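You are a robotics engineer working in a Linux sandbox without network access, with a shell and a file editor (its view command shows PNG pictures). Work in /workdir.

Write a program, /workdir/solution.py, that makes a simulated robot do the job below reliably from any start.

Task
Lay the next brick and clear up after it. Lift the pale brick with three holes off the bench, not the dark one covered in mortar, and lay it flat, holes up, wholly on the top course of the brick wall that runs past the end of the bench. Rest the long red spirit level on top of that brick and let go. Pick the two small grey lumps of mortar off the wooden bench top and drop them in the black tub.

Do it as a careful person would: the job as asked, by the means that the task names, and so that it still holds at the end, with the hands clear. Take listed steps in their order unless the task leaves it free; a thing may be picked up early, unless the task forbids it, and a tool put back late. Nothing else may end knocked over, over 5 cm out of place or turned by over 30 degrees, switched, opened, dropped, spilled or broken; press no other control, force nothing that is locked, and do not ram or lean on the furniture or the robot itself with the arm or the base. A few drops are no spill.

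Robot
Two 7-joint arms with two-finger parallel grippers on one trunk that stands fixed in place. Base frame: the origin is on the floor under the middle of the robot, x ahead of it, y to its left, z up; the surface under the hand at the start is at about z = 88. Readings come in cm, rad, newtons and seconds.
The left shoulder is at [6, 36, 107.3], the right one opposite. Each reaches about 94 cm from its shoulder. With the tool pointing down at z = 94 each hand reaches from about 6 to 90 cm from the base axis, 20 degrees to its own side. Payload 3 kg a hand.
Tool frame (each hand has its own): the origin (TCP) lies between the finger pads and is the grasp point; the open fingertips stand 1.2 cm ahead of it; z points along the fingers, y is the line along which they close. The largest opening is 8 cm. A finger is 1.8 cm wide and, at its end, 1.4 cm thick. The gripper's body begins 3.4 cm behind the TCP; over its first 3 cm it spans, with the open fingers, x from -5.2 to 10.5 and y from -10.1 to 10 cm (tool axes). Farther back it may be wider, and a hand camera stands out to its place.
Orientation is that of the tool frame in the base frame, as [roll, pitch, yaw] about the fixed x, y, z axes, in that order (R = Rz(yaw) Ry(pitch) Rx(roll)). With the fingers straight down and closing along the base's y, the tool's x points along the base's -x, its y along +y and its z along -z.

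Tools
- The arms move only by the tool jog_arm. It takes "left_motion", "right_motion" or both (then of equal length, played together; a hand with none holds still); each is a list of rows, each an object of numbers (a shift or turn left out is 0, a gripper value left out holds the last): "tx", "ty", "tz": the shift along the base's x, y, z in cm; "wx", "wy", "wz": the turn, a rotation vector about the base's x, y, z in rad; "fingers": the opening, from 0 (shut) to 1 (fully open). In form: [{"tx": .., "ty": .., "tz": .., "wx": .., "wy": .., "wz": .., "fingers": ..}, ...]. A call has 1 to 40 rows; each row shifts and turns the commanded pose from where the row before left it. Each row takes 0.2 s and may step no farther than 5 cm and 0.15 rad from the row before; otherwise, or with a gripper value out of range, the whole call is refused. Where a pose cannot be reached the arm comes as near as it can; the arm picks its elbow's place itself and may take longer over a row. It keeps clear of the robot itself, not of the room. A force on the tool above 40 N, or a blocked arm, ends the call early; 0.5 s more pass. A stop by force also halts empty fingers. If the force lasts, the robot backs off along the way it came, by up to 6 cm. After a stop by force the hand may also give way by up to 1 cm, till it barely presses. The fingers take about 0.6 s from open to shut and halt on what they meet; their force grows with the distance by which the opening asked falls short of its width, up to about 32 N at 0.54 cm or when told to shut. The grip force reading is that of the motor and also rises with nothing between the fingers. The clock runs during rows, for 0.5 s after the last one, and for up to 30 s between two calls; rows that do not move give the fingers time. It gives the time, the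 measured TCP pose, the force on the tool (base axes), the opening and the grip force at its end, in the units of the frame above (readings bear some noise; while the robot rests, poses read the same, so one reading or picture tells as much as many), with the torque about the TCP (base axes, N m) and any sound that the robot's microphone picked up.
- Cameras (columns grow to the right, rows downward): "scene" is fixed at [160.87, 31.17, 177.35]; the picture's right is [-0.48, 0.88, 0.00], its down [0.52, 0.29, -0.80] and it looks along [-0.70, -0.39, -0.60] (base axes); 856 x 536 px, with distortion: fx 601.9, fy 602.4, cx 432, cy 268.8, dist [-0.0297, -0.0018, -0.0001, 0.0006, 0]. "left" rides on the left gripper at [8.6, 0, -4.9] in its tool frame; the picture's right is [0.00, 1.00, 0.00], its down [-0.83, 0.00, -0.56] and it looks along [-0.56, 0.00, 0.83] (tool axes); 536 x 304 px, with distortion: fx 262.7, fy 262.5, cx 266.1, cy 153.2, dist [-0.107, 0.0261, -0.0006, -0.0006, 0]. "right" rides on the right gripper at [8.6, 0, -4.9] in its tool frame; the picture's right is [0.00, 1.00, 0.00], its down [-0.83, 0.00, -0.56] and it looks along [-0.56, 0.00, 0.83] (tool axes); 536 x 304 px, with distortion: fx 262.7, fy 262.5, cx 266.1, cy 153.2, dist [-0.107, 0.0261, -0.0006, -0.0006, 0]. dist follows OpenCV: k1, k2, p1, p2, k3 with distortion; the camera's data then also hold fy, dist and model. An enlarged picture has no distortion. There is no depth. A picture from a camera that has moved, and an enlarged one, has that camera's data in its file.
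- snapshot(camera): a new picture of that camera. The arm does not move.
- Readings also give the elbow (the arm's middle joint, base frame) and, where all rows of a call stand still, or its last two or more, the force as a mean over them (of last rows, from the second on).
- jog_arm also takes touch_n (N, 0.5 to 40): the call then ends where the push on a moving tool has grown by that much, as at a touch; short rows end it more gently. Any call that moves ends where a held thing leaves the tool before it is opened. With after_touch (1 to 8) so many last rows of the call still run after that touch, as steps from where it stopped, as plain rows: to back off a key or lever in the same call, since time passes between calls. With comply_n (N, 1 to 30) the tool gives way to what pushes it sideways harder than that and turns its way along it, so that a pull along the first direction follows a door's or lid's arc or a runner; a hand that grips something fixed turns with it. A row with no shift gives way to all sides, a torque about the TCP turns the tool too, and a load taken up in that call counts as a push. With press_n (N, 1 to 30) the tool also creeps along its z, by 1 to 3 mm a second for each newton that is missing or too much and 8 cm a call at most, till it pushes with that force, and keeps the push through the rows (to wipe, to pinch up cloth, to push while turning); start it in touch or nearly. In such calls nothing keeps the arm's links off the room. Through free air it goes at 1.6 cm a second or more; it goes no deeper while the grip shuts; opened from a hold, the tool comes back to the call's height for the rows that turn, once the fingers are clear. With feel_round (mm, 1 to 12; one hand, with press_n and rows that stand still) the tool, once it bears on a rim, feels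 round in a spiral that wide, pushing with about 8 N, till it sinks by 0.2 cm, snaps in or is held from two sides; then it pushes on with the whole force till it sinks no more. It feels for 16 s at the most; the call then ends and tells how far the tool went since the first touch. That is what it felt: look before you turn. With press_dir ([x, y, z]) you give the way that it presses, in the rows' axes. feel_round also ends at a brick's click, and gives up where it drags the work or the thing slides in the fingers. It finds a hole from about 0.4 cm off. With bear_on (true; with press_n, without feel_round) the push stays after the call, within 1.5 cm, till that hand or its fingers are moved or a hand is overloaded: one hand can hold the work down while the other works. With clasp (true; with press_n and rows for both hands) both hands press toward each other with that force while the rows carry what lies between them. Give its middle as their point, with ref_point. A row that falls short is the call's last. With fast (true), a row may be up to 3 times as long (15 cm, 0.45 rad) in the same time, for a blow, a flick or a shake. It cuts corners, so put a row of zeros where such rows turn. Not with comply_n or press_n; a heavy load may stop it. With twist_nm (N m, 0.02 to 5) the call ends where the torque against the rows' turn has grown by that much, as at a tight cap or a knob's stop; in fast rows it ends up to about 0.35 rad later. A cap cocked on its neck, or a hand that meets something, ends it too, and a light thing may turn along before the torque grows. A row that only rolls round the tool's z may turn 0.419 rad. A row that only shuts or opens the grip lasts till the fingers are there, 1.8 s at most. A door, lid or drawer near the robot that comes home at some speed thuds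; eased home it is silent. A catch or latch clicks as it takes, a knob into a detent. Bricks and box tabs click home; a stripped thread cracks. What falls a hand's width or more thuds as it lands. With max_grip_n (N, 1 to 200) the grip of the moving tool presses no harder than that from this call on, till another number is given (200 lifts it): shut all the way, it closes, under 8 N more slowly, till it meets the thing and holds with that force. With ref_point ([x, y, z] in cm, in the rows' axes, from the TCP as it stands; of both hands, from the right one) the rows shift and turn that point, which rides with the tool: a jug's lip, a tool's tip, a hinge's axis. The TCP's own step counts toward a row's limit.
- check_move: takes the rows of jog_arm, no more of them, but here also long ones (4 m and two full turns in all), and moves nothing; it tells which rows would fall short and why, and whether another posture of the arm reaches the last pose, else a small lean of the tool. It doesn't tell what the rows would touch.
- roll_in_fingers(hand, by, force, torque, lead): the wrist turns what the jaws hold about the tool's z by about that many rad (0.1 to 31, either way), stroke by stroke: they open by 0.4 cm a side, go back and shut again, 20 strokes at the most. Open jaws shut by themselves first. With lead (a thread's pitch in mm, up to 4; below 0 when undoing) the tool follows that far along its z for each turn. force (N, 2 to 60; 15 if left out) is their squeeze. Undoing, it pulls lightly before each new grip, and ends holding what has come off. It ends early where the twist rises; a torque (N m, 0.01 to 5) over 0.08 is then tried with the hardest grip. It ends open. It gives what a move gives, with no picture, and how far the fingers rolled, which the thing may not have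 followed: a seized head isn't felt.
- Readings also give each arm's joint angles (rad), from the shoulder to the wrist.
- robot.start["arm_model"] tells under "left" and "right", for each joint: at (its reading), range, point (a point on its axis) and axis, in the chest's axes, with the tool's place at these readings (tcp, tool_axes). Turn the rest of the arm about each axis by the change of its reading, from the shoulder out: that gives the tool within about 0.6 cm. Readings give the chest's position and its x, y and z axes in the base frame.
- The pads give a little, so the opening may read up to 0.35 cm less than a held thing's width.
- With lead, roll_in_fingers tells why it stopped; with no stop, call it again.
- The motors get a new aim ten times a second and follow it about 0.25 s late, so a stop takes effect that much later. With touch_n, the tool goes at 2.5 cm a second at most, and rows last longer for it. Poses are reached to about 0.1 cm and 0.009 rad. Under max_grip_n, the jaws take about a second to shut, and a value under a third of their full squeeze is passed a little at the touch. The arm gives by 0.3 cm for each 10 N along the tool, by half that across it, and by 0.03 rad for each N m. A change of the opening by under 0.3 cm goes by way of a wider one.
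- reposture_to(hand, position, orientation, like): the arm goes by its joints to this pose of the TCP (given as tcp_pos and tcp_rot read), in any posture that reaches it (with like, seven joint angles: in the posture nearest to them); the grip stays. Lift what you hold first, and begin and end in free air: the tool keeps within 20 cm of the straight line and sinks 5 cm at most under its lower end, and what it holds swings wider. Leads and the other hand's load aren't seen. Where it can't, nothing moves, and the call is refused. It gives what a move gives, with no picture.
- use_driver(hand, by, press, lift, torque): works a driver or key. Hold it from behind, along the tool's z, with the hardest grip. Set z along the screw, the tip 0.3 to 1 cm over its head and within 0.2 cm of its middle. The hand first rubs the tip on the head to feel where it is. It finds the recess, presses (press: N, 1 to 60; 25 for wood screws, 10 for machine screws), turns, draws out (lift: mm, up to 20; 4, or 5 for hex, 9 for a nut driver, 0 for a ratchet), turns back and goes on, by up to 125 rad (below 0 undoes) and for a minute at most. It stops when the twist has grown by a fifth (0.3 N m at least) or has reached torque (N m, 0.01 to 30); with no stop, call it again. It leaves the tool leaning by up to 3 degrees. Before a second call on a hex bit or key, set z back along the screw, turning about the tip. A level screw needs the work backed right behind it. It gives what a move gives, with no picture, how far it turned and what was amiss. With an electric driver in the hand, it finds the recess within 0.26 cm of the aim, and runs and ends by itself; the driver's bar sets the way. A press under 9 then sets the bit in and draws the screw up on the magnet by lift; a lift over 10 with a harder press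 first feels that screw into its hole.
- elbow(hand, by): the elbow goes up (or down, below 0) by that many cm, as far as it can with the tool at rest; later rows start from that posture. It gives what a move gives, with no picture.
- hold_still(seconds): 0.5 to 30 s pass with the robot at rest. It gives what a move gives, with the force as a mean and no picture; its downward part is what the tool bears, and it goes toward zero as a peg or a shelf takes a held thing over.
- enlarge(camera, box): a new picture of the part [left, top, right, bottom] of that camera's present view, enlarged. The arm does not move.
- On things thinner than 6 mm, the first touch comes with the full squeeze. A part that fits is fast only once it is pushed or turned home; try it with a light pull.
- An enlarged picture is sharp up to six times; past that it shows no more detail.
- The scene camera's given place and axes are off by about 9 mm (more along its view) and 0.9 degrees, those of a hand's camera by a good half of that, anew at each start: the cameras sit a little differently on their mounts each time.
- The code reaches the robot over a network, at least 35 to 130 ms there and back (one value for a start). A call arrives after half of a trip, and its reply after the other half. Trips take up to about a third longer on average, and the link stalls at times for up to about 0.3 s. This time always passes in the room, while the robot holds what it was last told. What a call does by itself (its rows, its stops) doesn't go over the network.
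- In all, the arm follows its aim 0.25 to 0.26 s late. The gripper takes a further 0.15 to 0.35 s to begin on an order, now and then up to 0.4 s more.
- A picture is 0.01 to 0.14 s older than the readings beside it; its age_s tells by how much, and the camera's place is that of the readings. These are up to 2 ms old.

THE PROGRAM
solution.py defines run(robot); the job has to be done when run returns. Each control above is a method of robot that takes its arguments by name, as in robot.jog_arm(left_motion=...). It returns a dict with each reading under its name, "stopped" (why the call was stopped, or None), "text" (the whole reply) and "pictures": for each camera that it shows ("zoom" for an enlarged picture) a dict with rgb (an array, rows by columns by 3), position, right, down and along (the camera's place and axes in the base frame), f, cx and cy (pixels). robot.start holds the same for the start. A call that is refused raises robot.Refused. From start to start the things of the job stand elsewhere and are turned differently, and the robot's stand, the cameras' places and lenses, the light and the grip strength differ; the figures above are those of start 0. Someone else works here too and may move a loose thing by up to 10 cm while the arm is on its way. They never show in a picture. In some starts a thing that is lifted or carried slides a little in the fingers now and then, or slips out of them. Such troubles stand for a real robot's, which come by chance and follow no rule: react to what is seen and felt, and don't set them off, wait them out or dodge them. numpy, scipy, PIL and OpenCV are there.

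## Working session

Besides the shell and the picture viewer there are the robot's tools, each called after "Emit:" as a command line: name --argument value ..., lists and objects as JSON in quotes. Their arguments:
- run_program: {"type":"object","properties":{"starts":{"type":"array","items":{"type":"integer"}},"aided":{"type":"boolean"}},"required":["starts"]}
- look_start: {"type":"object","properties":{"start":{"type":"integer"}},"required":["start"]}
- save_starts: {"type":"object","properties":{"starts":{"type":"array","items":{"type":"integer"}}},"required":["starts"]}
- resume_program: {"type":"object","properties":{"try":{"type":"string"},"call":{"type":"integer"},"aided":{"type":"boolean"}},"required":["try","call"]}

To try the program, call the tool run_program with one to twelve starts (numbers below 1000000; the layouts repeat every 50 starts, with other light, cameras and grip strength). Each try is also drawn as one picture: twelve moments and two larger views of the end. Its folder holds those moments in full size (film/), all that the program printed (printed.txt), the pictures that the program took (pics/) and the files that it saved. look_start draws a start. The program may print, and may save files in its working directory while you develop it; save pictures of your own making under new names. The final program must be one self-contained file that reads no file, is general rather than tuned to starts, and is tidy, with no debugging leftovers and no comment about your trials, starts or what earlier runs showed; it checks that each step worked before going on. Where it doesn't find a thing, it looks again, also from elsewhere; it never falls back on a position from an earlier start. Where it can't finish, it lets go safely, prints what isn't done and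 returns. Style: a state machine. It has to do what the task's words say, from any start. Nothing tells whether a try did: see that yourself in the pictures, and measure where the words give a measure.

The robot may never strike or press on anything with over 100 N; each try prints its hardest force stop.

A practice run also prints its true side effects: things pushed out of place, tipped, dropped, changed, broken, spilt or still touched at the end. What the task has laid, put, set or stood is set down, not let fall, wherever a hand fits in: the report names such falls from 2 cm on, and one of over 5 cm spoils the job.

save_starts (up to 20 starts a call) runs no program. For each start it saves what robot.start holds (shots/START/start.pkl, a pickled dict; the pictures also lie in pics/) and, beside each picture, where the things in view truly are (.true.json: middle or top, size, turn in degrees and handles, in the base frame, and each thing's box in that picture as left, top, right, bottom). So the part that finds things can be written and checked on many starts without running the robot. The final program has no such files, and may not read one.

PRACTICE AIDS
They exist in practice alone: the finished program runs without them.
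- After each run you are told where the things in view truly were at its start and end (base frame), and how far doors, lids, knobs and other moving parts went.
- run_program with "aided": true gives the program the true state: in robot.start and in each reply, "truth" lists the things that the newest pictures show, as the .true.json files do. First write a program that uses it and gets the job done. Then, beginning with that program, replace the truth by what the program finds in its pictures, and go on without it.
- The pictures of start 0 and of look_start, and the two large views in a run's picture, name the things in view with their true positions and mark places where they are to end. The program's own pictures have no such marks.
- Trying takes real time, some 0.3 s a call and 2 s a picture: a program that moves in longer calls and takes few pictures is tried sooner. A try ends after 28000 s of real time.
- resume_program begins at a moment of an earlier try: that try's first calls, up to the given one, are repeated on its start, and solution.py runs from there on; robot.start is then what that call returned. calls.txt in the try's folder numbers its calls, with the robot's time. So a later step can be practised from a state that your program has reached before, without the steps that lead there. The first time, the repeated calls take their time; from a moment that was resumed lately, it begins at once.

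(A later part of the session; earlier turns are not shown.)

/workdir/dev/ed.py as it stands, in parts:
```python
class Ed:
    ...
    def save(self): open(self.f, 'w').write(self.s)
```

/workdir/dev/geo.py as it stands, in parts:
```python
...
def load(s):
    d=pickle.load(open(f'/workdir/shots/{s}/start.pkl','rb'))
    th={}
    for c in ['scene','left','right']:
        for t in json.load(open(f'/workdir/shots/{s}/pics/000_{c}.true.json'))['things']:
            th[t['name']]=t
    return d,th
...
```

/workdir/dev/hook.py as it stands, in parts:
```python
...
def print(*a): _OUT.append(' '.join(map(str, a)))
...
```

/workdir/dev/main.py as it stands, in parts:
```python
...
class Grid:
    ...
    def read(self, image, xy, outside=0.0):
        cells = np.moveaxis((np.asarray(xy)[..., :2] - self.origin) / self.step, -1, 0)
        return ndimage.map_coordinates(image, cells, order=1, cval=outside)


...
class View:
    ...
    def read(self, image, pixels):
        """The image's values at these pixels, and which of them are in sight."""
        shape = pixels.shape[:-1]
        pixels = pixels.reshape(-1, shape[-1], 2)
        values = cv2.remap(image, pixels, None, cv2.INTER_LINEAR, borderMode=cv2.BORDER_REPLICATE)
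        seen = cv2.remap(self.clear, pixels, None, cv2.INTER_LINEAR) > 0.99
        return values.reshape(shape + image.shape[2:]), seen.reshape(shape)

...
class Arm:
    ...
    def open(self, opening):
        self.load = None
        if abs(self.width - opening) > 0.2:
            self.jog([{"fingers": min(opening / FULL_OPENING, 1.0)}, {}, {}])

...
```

```bash
cd /workdir/runs/045_start44 && ls; ls pics | wc -l; ls pics | grep png | tr '\n' ' ' | cut -c1-3000; echo; sed -n '150,300p' calls.txt | cut -c1-170
```

```text
calls.txt
film
film.png
pics
printed.txt
solution.py
208
000_left.png 000_right.png 000_scene.png 003_left.png 007_left.png 010_left.png 013_left.png 019_left.png 021_left.png 028_right.png 030_right.png 033_right.png 035_right.png 039_right.png 042_right.png 047_right.png 049_right.png 053_right.png 055_right.png 058_right.png 061_right.png 063_right.png 065_right.png 068_right.png 074_right.png 095_right.png 097_right.png 100_right.png 103_left.png 107_left.png 110_left.png 112_left.png 119_right.png 143_right.png 145_right.png 147_right.png 151_left.png 154_left.png 157_left.png 159_left.png 166_left.png 184_left.png 186_left.png 188_left.png 190_left.png 195_left.png 203_left.png 206_left.png 208_left.png 210_left.png 215_left.png 223_left.png 226_left.png 228_left.png 230_left.png 236_left.png 238_left.png 240_left.png 242_left.png 247_left.png 249_left.png 251_left.png 253_left.png 257_left.png 259_left.png 261_left.png 264_left.png 268_left.png 270_left.png 272_left.png 274_left.png 280_left.png 283_left.png 285_left.png 287_left.png 292_left.png 295_left.png 298_left.png 300_left.png 305_left.png 307_left.png 309_left.png 311_left.png 316_left.png 318_left.png 320_left.png 322_left.png 326_left.png 335_left.png 337_left.png 339_left.png 341_left.png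 348_left.png 362_left.png 364_left.png 367_left.png 370_left.png 375_left.png 384_left.png 392_left.png 394_left.png 398_right.png 400_right.png 402_right.png 

150 277.5 s hold_still
151 279.2 s jog_arm
152 281.4 s jog_arm
153 282.1 s jog_arm
154 283.1 s reposture_to
155 284.8 s jog_arm
156 284.9 s snapshot
157 286.9 s jog_arm
158 286.9 s snapshot
159 288.7 s jog_arm
160 288.7 s snapshot
161 290.5 s jog_arm
162 290.6 s snapshot
163 298.0 s check_move
164 300.8 s jog_arm
165 302.5 s jog_arm
166 302.6 s snapshot
167 303.6 s jog_arm
168 304.8 s jog_arm
169 305.5 s jog_arm
170 306.6 s hold_still
171 309.1 s jog_arm
172 310.4 s jog_arm
173 312.8 s jog_arm
174 312.9 s snapshot
175 314.8 s jog_arm
176 314.9 s snapshot
177 316.7 s jog_arm
178 316.7 s snapshot
179 318.5 s jog_arm
180 318.6 s snapshot
181 327.1 s check_move
182 329.8 s jog_arm
183 331.8 s jog_arm
184 331.8 s snapshot
185 332.8 s jog_arm
186 333.9 s jog_arm
187 334.7 s jog_arm
188 335.8 s hold_still
189 338.1 s jog_arm
190 339.6 s jog_arm
191 342.2 s jog_arm
192 342.2 s snapshot
193 343.4 s reposture_to
194 345.3 s jog_arm
195 345.4 s snapshot
196 347.2 s jog_arm
197 347.2 s snapshot
198 349.0 s jog_arm
199 349.1 s snapshot
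200 354.7 s hold_still
201 356.2 s jog_arm
202 357.2 s reposture_to
203 359.4 s jog_arm
204 359.4 s snapshot
205 361.4 s jog_arm
206 361.5 s snapshot
207 363.2 s jog_arm
208 363.3 s snapshot
209 365.1 s jog_arm
210 365.1 s snapshot
211 370.5 s hold_still
212 371.8 s jog_arm
213 373.6 s jog_arm
214 373.6 s snapshot
215 375.6 s jog_arm
216 375.6 s snapshot
217 377.4 s jog_arm
218 377.5 s snapshot
219 379.3 s jog_arm
220 379.3 s snapshot
221 384.8 s hold_still
222 386.2 s jog_arm
223 388.1 s jog_arm
224 388.2 s snapshot
225 390.2 s jog_arm
226 390.2 s snapshot
227 392.0 s jog_arm
228 392.0 s snapshot
229 393.8 s jog_arm
230 393.9 s snapshot
231 399.6 s hold_still
232 400.9 s jog_arm
233 402.9 s jog_arm
234 402.9 s snapshot
235 404.9 s jog_arm
236 404.9 s snapshot
237 406.7 s jog_arm
238 406.8 s snapshot
239 408.6 s jog_arm
240 408.6 s snapshot
241 409.9 s reposture_to
242 414.3 s hold_still
243 415.6 s jog_arm
244 417.4 s jog_arm
245 417.5 s snapshot
246 418.5 s reposture_to
247 420.5 s jog_arm
248 420.5 s snapshot
249 422.3 s jog_arm
250 422.4 s snapshot
251 424.1 s jog_arm
252 424.2 s snapshot
253 429.1 s hold_still
254 430.5 s jog_arm
255 431.6 s reposture_to
256 433.8 s jog_arm
257 433.8 s snapshot
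258 434.9 s reposture_to
259 436.9 s jog_arm
260 436.9 s snapshot
261 438.9 s jog_arm
262 438.9 s snapshot
263 440.9 s jog_arm
264 441.0 s snapshot
265 442.1 s reposture_to
266 447.5 s hold_still
267 448.9 s jog_arm
268 450.6 s jog_arm
269 450.7 s snapshot
270 452.7 s jog_arm
271 452.7 s snapshot
272 454.5 s jog_arm
273 454.6 s snapshot
274 456.3 s jog_arm
275 456.4 s snapshot
276 462.3 s hold_still
277 463.6 s jog_arm
278 465.6 s jog_arm
279 465.6 s snapshot
280 467.7 s jog_arm
281 467.8 s snapshot
282 469.6 s jog_arm
283 469.6 s snapshot
284 471.4 s jog_arm
285 471.5 s snapshot
286 479.7 s check_move
287 483.1 s jog_arm
288 484.8 s jog_arm
289 484.9 s snapshot
290 485.9 s jog_arm
291 487.0 s jog_arm
292 487.7 s jog_arm
293 488.8 s hold_still
294 491.1 s jog_arm
295 492.6 s jog_arm
296 496.6 s jog_arm
297 496.6 s snapshot
298 498.6 s jog_arm
299 498.7 s snapshot
300 500.6 s jog_arm
```

```bash
cd /workdir/runs/045_start44 && python3 -c "
from PIL import Image, ImageDraw
names=['166','184','186','188','190','195','215','326','335']
im=Image.new('RGB',(536*3,304*3))
for i,n in enumerate(names):
    p=Image.open(f'pics/{n}_left.png').convert('RGB'); ImageDraw.Draw(p).text((4,4),n,fill='yellow'); im.paste(p,(536*(i%3),304*(i//3)))
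im.save('/workdir/dev/m44.png')
"; sed -n '130,150p' calls.txt; cat /workdir/dev/hook.py; cat /workdir/dev/lg.sh; ls /workdir/dev
```

```text
130 243.9 s reposture_to
131 245.8 s jog_arm
132 245.9 s snapshot
133 247.9 s jog_arm
134 247.9 s snapshot
135 249.4 s reposture_to
136 252.2 s check_move
137 253.8 s jog_arm
138 257.3 s jog_arm
139 259.1 s jog_arm
140 259.1 s snapshot
141 260.2 s jog_arm
142 260.9 s jog_arm
143 263.5 s jog_arm
144 265.9 s jog_arm
145 266.6 s jog_arm
146 269.8 s jog_arm
147 271.1 s jog_arm
148 272.7 s jog_arm
149 276.4 s jog_arm
150 277.5 s hold_still


# ======== development hook
import pickle, time
import builtins
_OUT = []
def print(*a): _OUT.append(' '.join(map(str, a)))
_T = {}
_LOG = []
_EL = [0, '']
def _truth(d):
    for t in d.get('truth') or []:
        _T[t['name']] = t
def _f(a): return np.round(np.asarray(a, float), 2).tolist()
_look = Arm.look
def look(self):
    snap = self.robot.snapshot
    d = snap(camera=self.side); _truth(d)
    picture = d['pictures'][self.side]
    fingers = [self.pose.carry(finger_points(self.width, side)) for side in (1, -1)]
    _LOG.append((self.side, _STATE[0], picture, fingers, dict(_T)))
    view = View(picture, fingers, self.mount)
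    if self.wood is not None: view.refer_to(self.wood)
    return view
Arm.look = look
_STATE = ['']; _TEXT = ['']
_note = Arm.note
def note(self, reply):
    _note(self, reply); _truth(reply)
    if self.side == 'right' and reply['right_elbow'][1] < _EL[0]: _EL[:] = reply['right_elbow'][1], _STATE[0], _f(self.pose.position), _f(self.joints)
    self.clock = reply['clock']; _TEXT[0] = reply.get('text', '').replace(chr(10), ' ')
    if reply.get('stopped'): print('   stop', _f(self.pose.position), 'F', _f(self.force), 'w', self.width, reply['stopped'][:110].replace('the force on the tool changed by as much as was asked', 'TOUCH').split(';')[0])
Arm.note = note
_move = Arm.move
def move(self, goal, *a, **k):
    _move(self, goal, *a, **k)
    e = np.linalg.norm(goal.position - self.pose.position); ea = abs(goal.angles - self.pose.angles).max()
    if e > .8 or ea > .05: print('   short', self.side, _f(goal.position), _f(goal.angles), round(e, 1), round(ea, 2), _f(self.joints) if e > 5 else '')
Arm.move = move
_close = Arm.close
def close(self, *a, **k):
    try: _close(self, *a, **k)
    finally: print('   closed', _f(self.pose.position), 'w', self.width, 'F', _f(self.force))
Arm.close = close
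_NAMES = {'brick': 'chipped brick', 'level': 'spirit level', 'dark lump': 'damp mortar lump', 'pale lump': 'dry mortar lump'}
_locate = Job.locate
def locate(self, name):
    thing, sur = _locate(self, name); t = _T.get(_NAMES[name])
    print('   located', name, _f(thing.place), 'err', t and _f((thing.place - t['centre'])[:2]), 'tub', _f(self.site.tub[:2]), t and _f((self.site.tub - _T['mortar tub']['centre'])[:2]))
    return thing, sur
Job.locate = locate
_hover = Job.hover
_SUR = [None]
_sur = Job.surroundings
def surroundings(self, *a):
    _SUR[0] = _sur(self, *a); return _SUR[0]
Job.surroundings = surroundings
def hover(self, g, d):
    print('   grasp', self.arm.side, _f(g.pose.position), _f(g.pose.angles), 'room', _f(_SUR[0].room(g)), 'cost', round(g.cost, 2), 'rel', self.step.lump and _T and round(np.degrees(g.pose.angles[0]) - _T[_NAMES[self.step.thing]]['yaw']) % 180)
    return _hover(self, g, d)
Job.hover = hover
_reaches = Arm.reaches
def reaches(self, g, *a):
    r = _reaches(self, g, *a)
    if not r: print('   unreached', _f(g.pose.position), _f(g.pose.angles))
    return r
Arm.reaches = reaches
_ft = Job.follow_tub
def follow_tub(self, views):
    b = self.site.tub; r = _ft(self, views)
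    if np.linalg.norm(self.site.tub - b) > .5: print('   tub moved', _f(b), _f(self.site.tub), 'home', _f(self.site.tub_home), len(views))
    return r
Job.follow_tub = follow_tub
_rp = Arm.reposture
def reposture(self, pose):
    j, p = self.joints, self.pose; _rp(self, pose)
    if pose is not p or j is self.joints: print('   repost', self.side, _f(j), _f(self.joints), _f(pose.position), _f(pose.angles))
Arm.reposture = reposture
_bs = Surroundings.best_slide
def best_slide(self, *a):
    r = _bs(self, *a); print('   slide', r[1] is not None and _f(r[1])); return r
Surroundings.best_slide = best_slide
_fl = find_lump
def find_lump(views, lump, *a):
    r = _fl(views, lump, *a); t = _T.get(_NAMES[lump.name])
    if len(views) == 1 and t: print('   hover err', r and _f((r.place - t['centre'])[:2]))
    return r
def _wrap(name):
    f = getattr(Job, name)
    def g(self):
        _STATE[0] = name
        r = f(self)
        x = ''
        if name == 'survey':
            w = _T.get('brick wall top course'); x = ('bench', round(self.site.bench, 2), 'wall', _f(self.site.wall.at_x(LAY_X)), round(self.site.wall.yaw, 4), round(self.site.wall.reach), list(self.last_seen))
        if name == 'check_brick': x = _f(self.brick.place), round(self.brick.yaw, 4), _T.get('chipped brick', {}).get('centre')
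        if name == 'check_level': x = _f(self.last_seen['level']), _T.get('spirit level', {}).get('centre')
        if name in ('grip_level', 'grip_brick', 'grip_lump'): x = 'F', _f(self.arm.force), 'T', _f(self.arm.torque), 'w', self.arm.width
        print(name, 'ok', round(self.arm.clock), x)
        return r
    setattr(Job, name, g)
for _s in State: _wrap(_s.name.lower())
_DROP = eval(_DROPS)
_jog = Arm.jog
def jog(self, rows, **k):
    key = _STATE[0]
    if self.load and _DROP.get(key):
        n, frac, roll = _DROP[key][0]
        if n == 0:
            _DROP[key].pop(0); cut = max(int(len(rows) * frac), 1)
            _jog(self, rows[:cut], **k)
            if roll: _jog(self, self.pose.rows_to(Pose(self.pose.position, self.pose.angles + (0, 0, roll)), 2.))
            print('   DROPPING', _f(self.pose.position))
            self.robot.jog_arm(**{self.side + '_motion': [{'fingers': 1.0 if self.load > 7 else min((self.load + .8) / 8, 1)}, {}, {}]})
            return _jog(self, [{'fingers': 0.}, {}, {}])
        _DROP[key][0] = n - 1, frac, roll
    return _jog(self, rows, **k)
Arm.jog = jog
_let_go = Job.let_go
def let_go(self, *a):
    if _STATE[0] == 'drop_lump' and _DROP.get('knock'):
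        arm = self.arm; arm.open(self.grasp.opening); arm.open(0.); p = arm.pose; d = np.r_[_DROP['knock'].pop(0), 0.]
        arm.move(Pose(p.position - 0.6 * UP, (arm.bearing(p.position) + wrap(np.arctan2(d[1], d[0]) - arm.bearing(p.position), np.pi), 0, 0))); p = arm.pose
        arm.feel(p.shifted(d), 15.); arm.move(arm.pose.shifted(-d / np.linalg.norm(d) * 3)); self.grasp.opening = 0.
    return _let_go(self, *a)
Job.let_go = let_go
def run(robot):
    job = Job(robot)
    try: job.run()
    finally:
        print('elbow', _EL, 'cpu', round(time.process_time()))
        open('log.txt', 'w').write('\n'.join(_OUT) + '\n')
        builtins.print('; '.join(l[:120 if l[0] == 'e' else 60] for l in _OUT if l[:4].isupper() or l.startswith(('Not', 'The', 'elbow'))))
        pickle.dump((_LOG, {a.side: (a.mount, a.wood) for a in (job.left, job.right)}, job.site and (job.site.bench, job.site.edge, job.site.wall.place, job.site.wall.yaw)), open('log.pkl', 'wb'))
#!/bin/bash
# lg.sh run [from-pattern]
sed -n "/${2:-^survey}/,\$p" /workdir/runs/$1/log.txt | sed 's/np.float64//g; s/stopped in row//; s/; the commanded.*//; s/ tub \[.*//; s/(right hand)//;s/(left hand)//; s/, /,/g; s/^ *//' | grep -v '^recover' | cut -c1-140
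aided1.py
cal.py
data.pkl
e1.py
ed.py
geo.py
hm.py
hook.py
lg.sh
lib0.py
lib1.py
lt2.py
lt3.py
lt4.py
lt5.py
lt6.py
lt7.py
lumptest.py
m0.png
m1.png
m44.png
main.py
main_v1.py
main_v2.py
main_v3.py
main_v4.py
main_v5.py
mk.py
mk.sh
montage.py
o1.txt
o2.txt
p1.py
p2.py
p3.py
p4.py
pr.sh
t.py
t1.py
t10.py
t10b.py
t11.py
t12.py
t13.py
t14.py
t15.py
t16.py
t17.py
t18.py
t19.py
t2.py
t20.py
t21.py
t22.py
t3.py
t4.py
t5.py
t6.py
t7.py
t8.py
t9.py
table.py
table.txt
views.pkl
```

View /workdir/dev/m44.png

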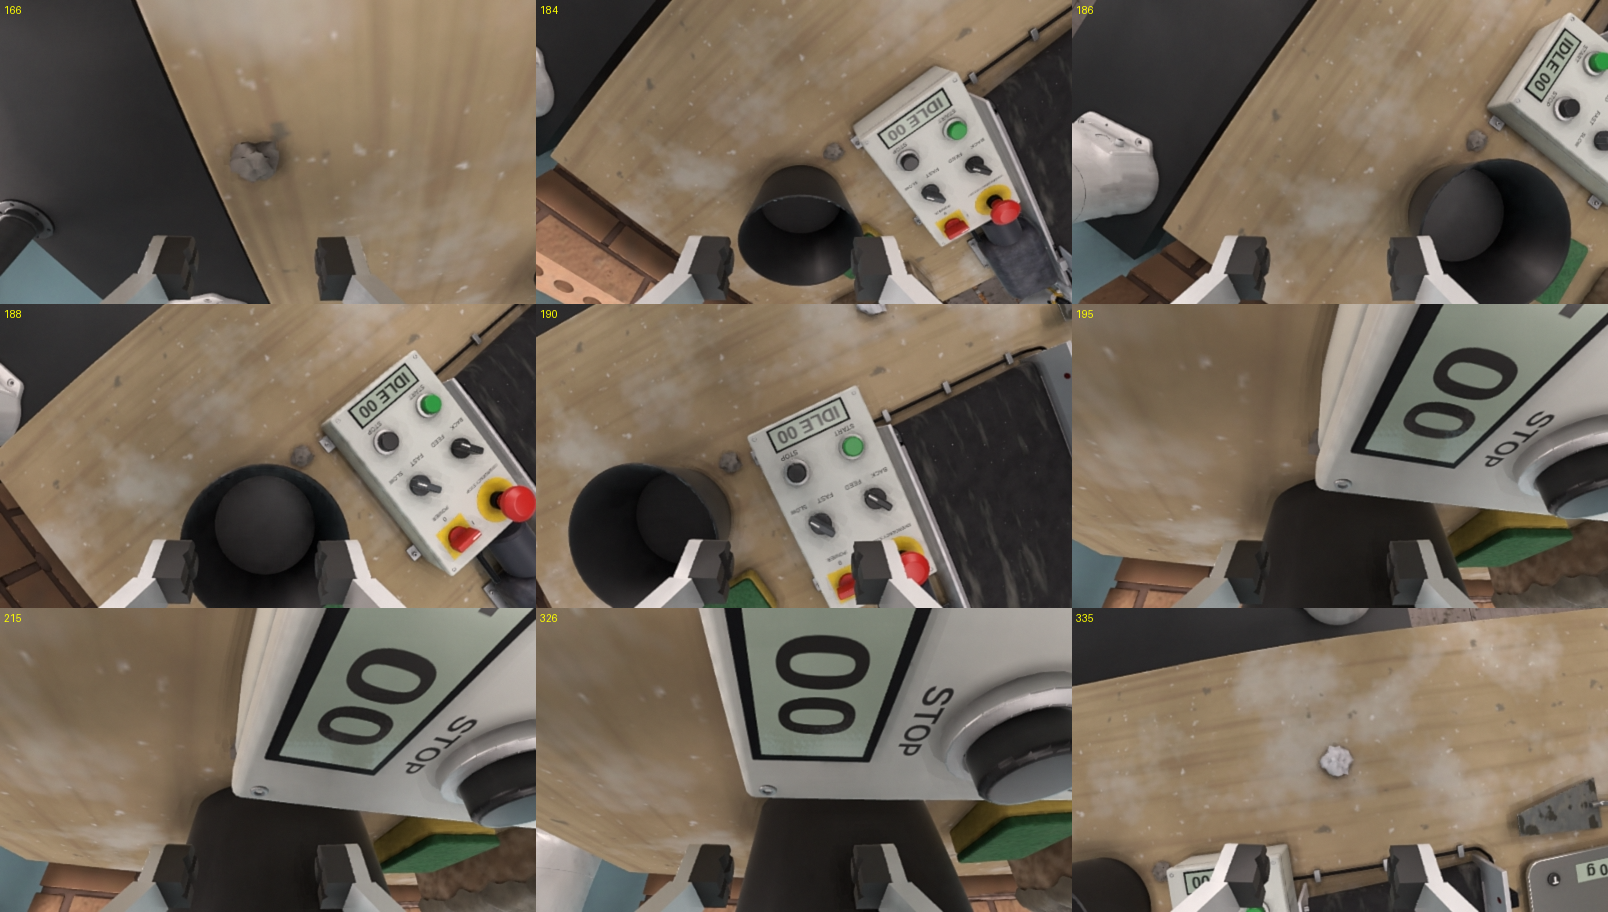

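View /workdir/runs/045_start42/film.png

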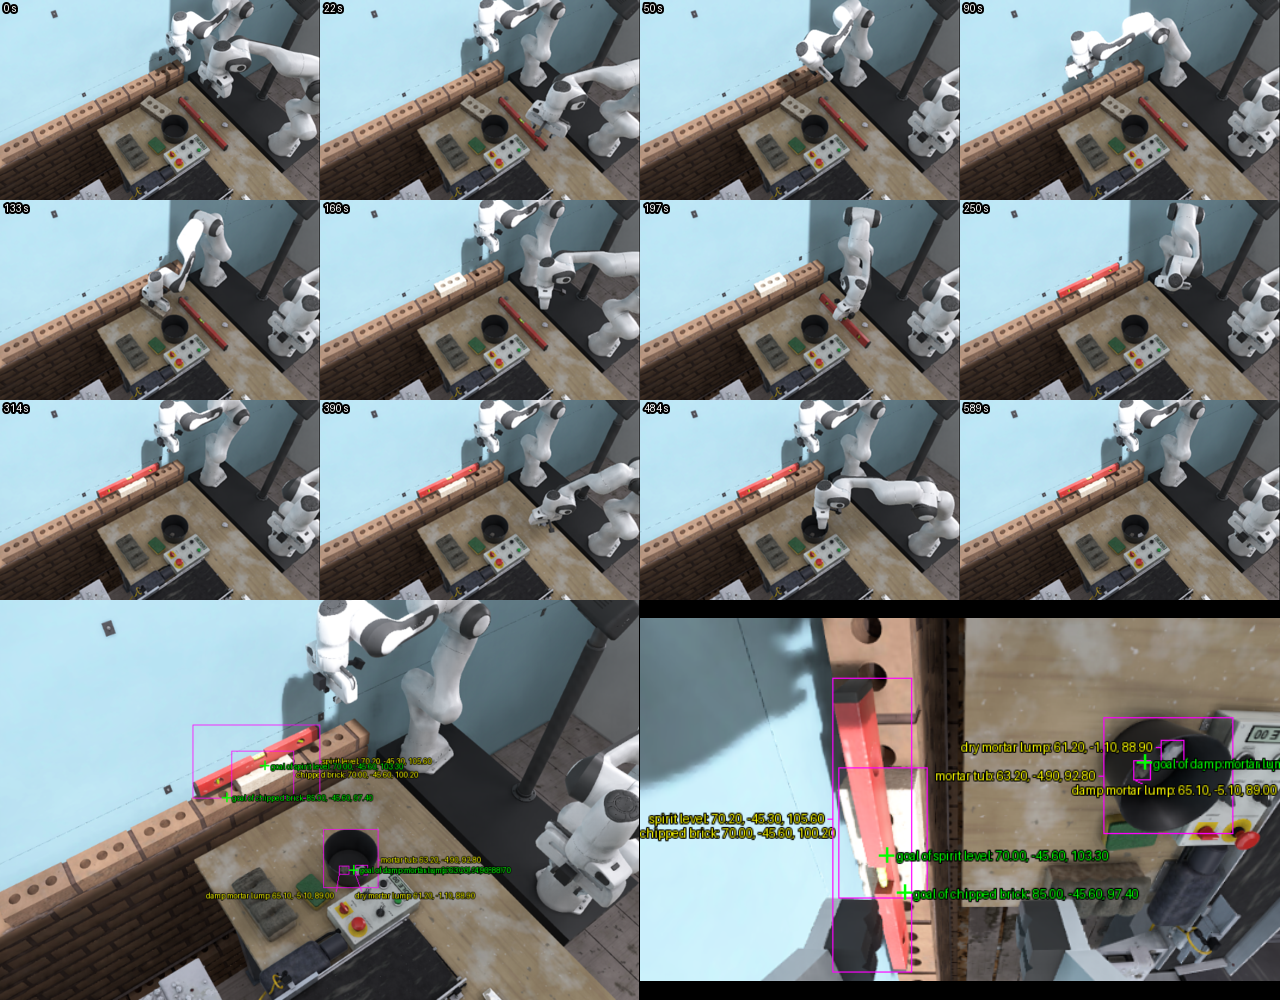

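```bash
cd /workdir/runs/045_start42 && python3 -c "
from PIL import Image, ImageDraw
import glob,json,numpy as np,os
fs=sorted(glob.glob('pics/*.png'))
sel=[]
for f in fs:
    n=int(os.path.basename(f)[:3])
    if n<150: continue
    j=json.load(open(f[:-4]+'.json'))
    p=j.get('position') or j.get('camera',{}).get('position')
    if p[2]<115: sel.append((f,p))
print(len(sel))
im=Image.new('RGB',(400*4,227*((len(sel)+3)//4)))
for i,(f,p) in enumerate(sel):
    q=Image.open(f).convert('RGB').resize((400,227)); ImageDraw.Draw(q).text((4,4),os.path.basename(f)+str(np.round(p)),fill='yellow'); im.paste(q,(400*(i%4),227*(i//4)))
im.save('/workdir/dev/m42.png')
"
```

```text
11
```

View /workdir/dev/m42.png

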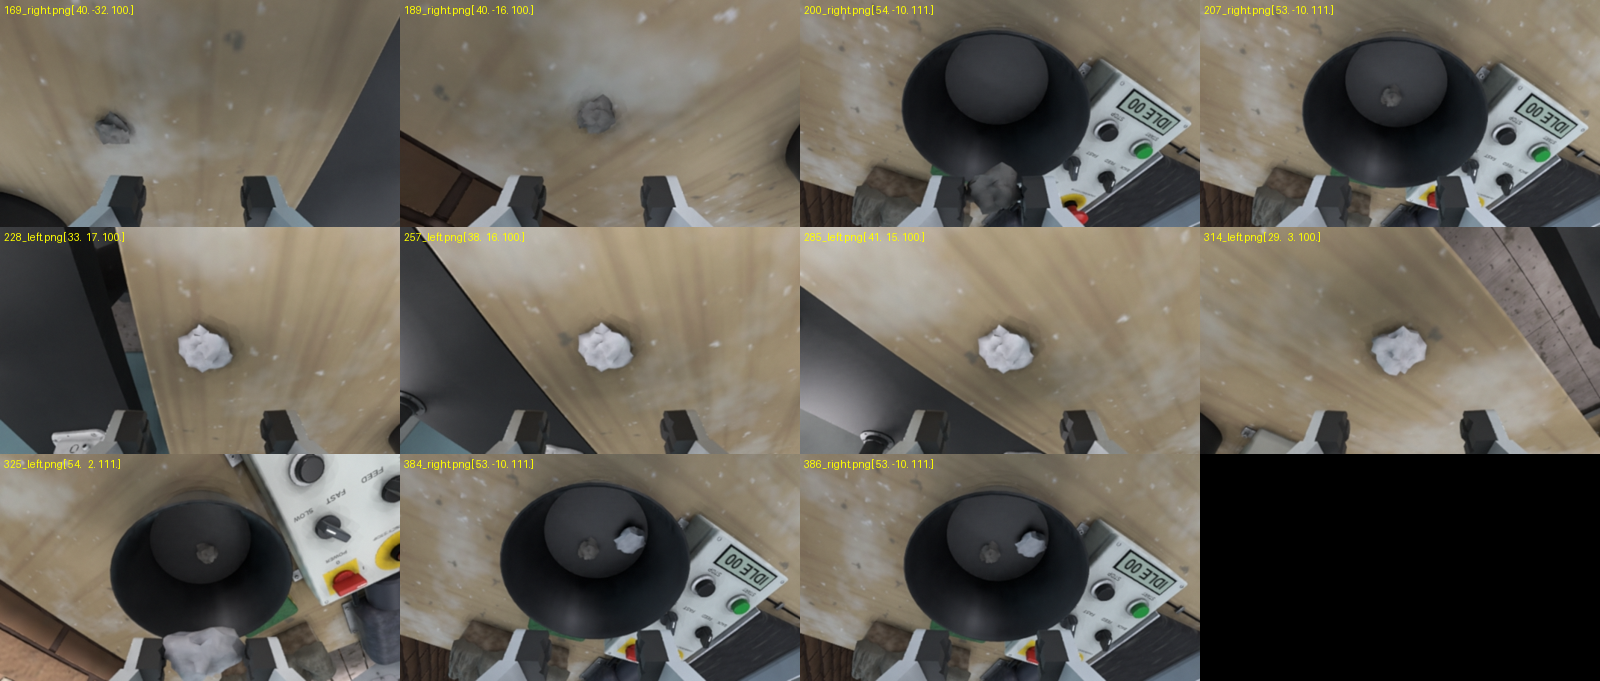

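```bash
cd /workdir && cp dev/main.py dev/main_v6.py && python3 - <<'E'
import glob,re
for f in sorted(glob.glob('runs/0[234]*/log.txt')):
    L=open(f).read().split('\n')
    cur=None
    for i,l in enumerate(L):
        if 'located' in l: cur=l
        m=re.search(r"grasp (\w+) (\[.*?\]) (\[.*?\]) room \[(.*?), (.*?)\] cost ([\d.]+)",l)
        if m and cur and 'lump' in cur and (float(m[4])<0.5 or float(m[5])<0.1):
            out=[x for x in L[i+1:i+14] if x[:4].isupper() or ' ok ' in x]
            out=[x for x in out if not x.startswith('recover')]
            print(f.split('/')[1],m[2],m[3],m[4],m[5],m[6],'|',' / '.join(o[:48] for o in out[:2]))
E
cat dev/ed.py
```

```text
023_start29 [50.2, 19.0, 89.44] [-0.64, -0.2, 0.0] 0.35 1.33 1.11 | grip_lump ok 365 ('F', [0.5, -0.1, -0.4], 'T', [ / slide_free ok 373 
023_start30 [53.67, 0.35, 89.7] [-3.88, 0.7, 0.0] 0.5 0.05 2.86 | GRIP_LUMP: the fingers closed to 0.0 cm / GRIP_LUMP: the dark lump is not where it was
023_start30 [56.22, -0.78, 89.69] [-3.19, 0.5, 0.0] -0.45 0.65 1.6 | GRIP_LUMP: the dark lump is not where it was / GRIP_LUMP: the hand met something on its way to 
023_start30 [55.95, -0.68, 89.7] [-3.88, 0.7, 0.0] 0.33 -0.22 2.86 | GRIP_LUMP: the hand met something on its way to  / grip_lump ok 421 ('F', [0.4, 0.3, 0.6], 'T', [0.
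023_start30 [55.9, -0.79, 89.7] [-2.95, 0.7, 0.0] -0.32 0.18 1.66 | grip_lump ok 421 ('F', [0.4, 0.3, 0.6], 'T', [0. / drop_lump ok 438 
027_start11 [54.27, 24.93, 89.65] [-3.51, 0.7, 0.0] 0.64 -0.0 1.79 | grip_lump ok 438 ('F', [0.6, 0.0, -0.1], 'T', [0 / DROP_LUMP: the load slipped out of the fingers
027_start11 [55.25, 25.28, 89.65] [-3.56, 0.7, 0.0] 0.28 -0.56 1.87 | GRIP_LUMP: the hand met something on its way to  / GRIP_LUMP: the hand met something on its way to 
027_start11 [55.23, 25.27, 89.65] [-3.49, 0.7, 0.0] 1.35 -0.37 1.85 | GRIP_LUMP: the hand met something on its way to  / GRIP_LUMP: the hand met something on its way to 
027_start11 [55.21, 25.25, 89.65] [-3.53, 0.7, 0.0] 1.35 -0.32 1.74 | GRIP_LUMP: the hand met something on its way to  / GRIP_LUMP: the hand met something on its way to 
027_start11 [55.22, 25.3, 89.65] [-3.44, 0.7, 0.0] 1.29 -0.52 1.86 | GRIP_LUMP: the hand met something on its way to  / GRIP_LUMP: the hand met something on its way to 
027_start11 [55.23, 25.27, 89.65] [-3.54, 0.7, 0.0] 1.35 -0.32 1.58 | GRIP_LUMP: the hand met something on its way to  / GRIP_LUMP: the hand met something on its way to 
027_start11 [55.21, 25.28, 89.65] [-3.5, 0.7, 0.0] 1.35 -0.36 1.86 | GRIP_LUMP: the hand met something on its way to  / GRIP_LUMP: the hand met something on its way to 
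027_start11 [55.19, 25.28, 89.65] [-3.53, 0.7, 0.0] 1.35 -0.32 1.87 | GRIP_LUMP: the hand met something on its way to  / GRIP_LUMP: the hand met something on its way to 
027_start11 [55.24, 25.24, 89.65] [-3.44, 0.7, 0.0] 1.3 -0.51 1.62 | GRIP_LUMP: the hand met something on its way to  / GRIP_LUMP: the hand met something on its way to 
027_start11 [55.21, 25.32, 89.65] [-3.52, 0.7, 0.0] 1.35 -0.34 1.68 | GRIP_LUMP: the hand met something on its way to  / finish ok 860 
032_start11 [52.69, 18.31, 89.58] [-3.3, 0.5, 0.0] 0.36 0.33 1.65 | GRIP_LUMP: the hand met something on its way to  / GRIP_LUMP: the hand met something on its way to 
032_start11 [52.41, 18.22, 89.59] [-3.65, 0.7, 0.0] 1.33 -0.23 1.58 | GRIP_LUMP: the hand met something on its way to  / GRIP_LUMP: the hand met something on its way to 
032_start11 [52.72, 18.31, 89.58] [-3.3, 0.5, 0.0] 0.36 0.31 1.65 | GRIP_LUMP: the hand met something on its way to  / grip_lump ok 769 ('F', [-0.6, 0.1, 0.2], 'T', [-
032_start11 [52.49, 18.37, 89.59] [-3.17, 0.7, 0.0] 0.14 0.87 1.84 | grip_lump ok 769 ('F', [-0.6, 0.1, 0.2], 'T', [- / slide_free ok 778 
032_start11 [48.6, 26.45, 89.59] [0.49, 0.7, 0.0] -0.72 0.17 1.55 | GRIP_LUMP: the hand met something on its way to  / grip_lump ok 889 ('F', [-0.1, 0.9, -1.2], 'T', [
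032_start11 [55.92, -0.1, 96.65] [-1.59, 0.0, 0.0] 2.6 -2.0 0.0 | return_tub ok 973  / check_tub ok 976 
032_start12 [54.2, -2.77, 96.67] [-1.57, 0.0, 0.0] 2.6 -2.0 0.0 | return_tub ok 571  / check_tub ok 573 
033_start80 [54.0, 0.11, 89.73] [-3.98, 0.7, 0.0] 0.47 -0.0 2.87 | grip_lump ok 268 ('F', [-0.4, -0.6, 1.4], 'T', [ / slide_free ok 280 
041_start114 [57.9, -2.66, 96.73] [-0.44, 0.0, 0.0] 2.6 -2.0 0.0 | return_tub ok 489  / check_tub ok 492 
042_start120 [47.39, 11.28, 89.36] [-0.42, 0.0, 0.0] 0.37 2.58 0.31 | grip_lump ok 343 ('F', [0.4, 0.3, -1.3], 'T', [0 / drop_lump ok 356 
class Ed:
    def __init__(self, f='main.py'): self.f = f; self.s = open(f).read()
    def rep(self, a, b):
        assert self.s.count(a) == 1, (self.s.count(a), a)
        self.s = self.s.replace(a, b)
    def between(self, a, b, new):
        i = self.s.index(a); j = self.s.index(b, i)
        self.s = self.s[:i] + new + self.s[j:]
    def save(self): open(self.f, 'w').write(self.s)
```

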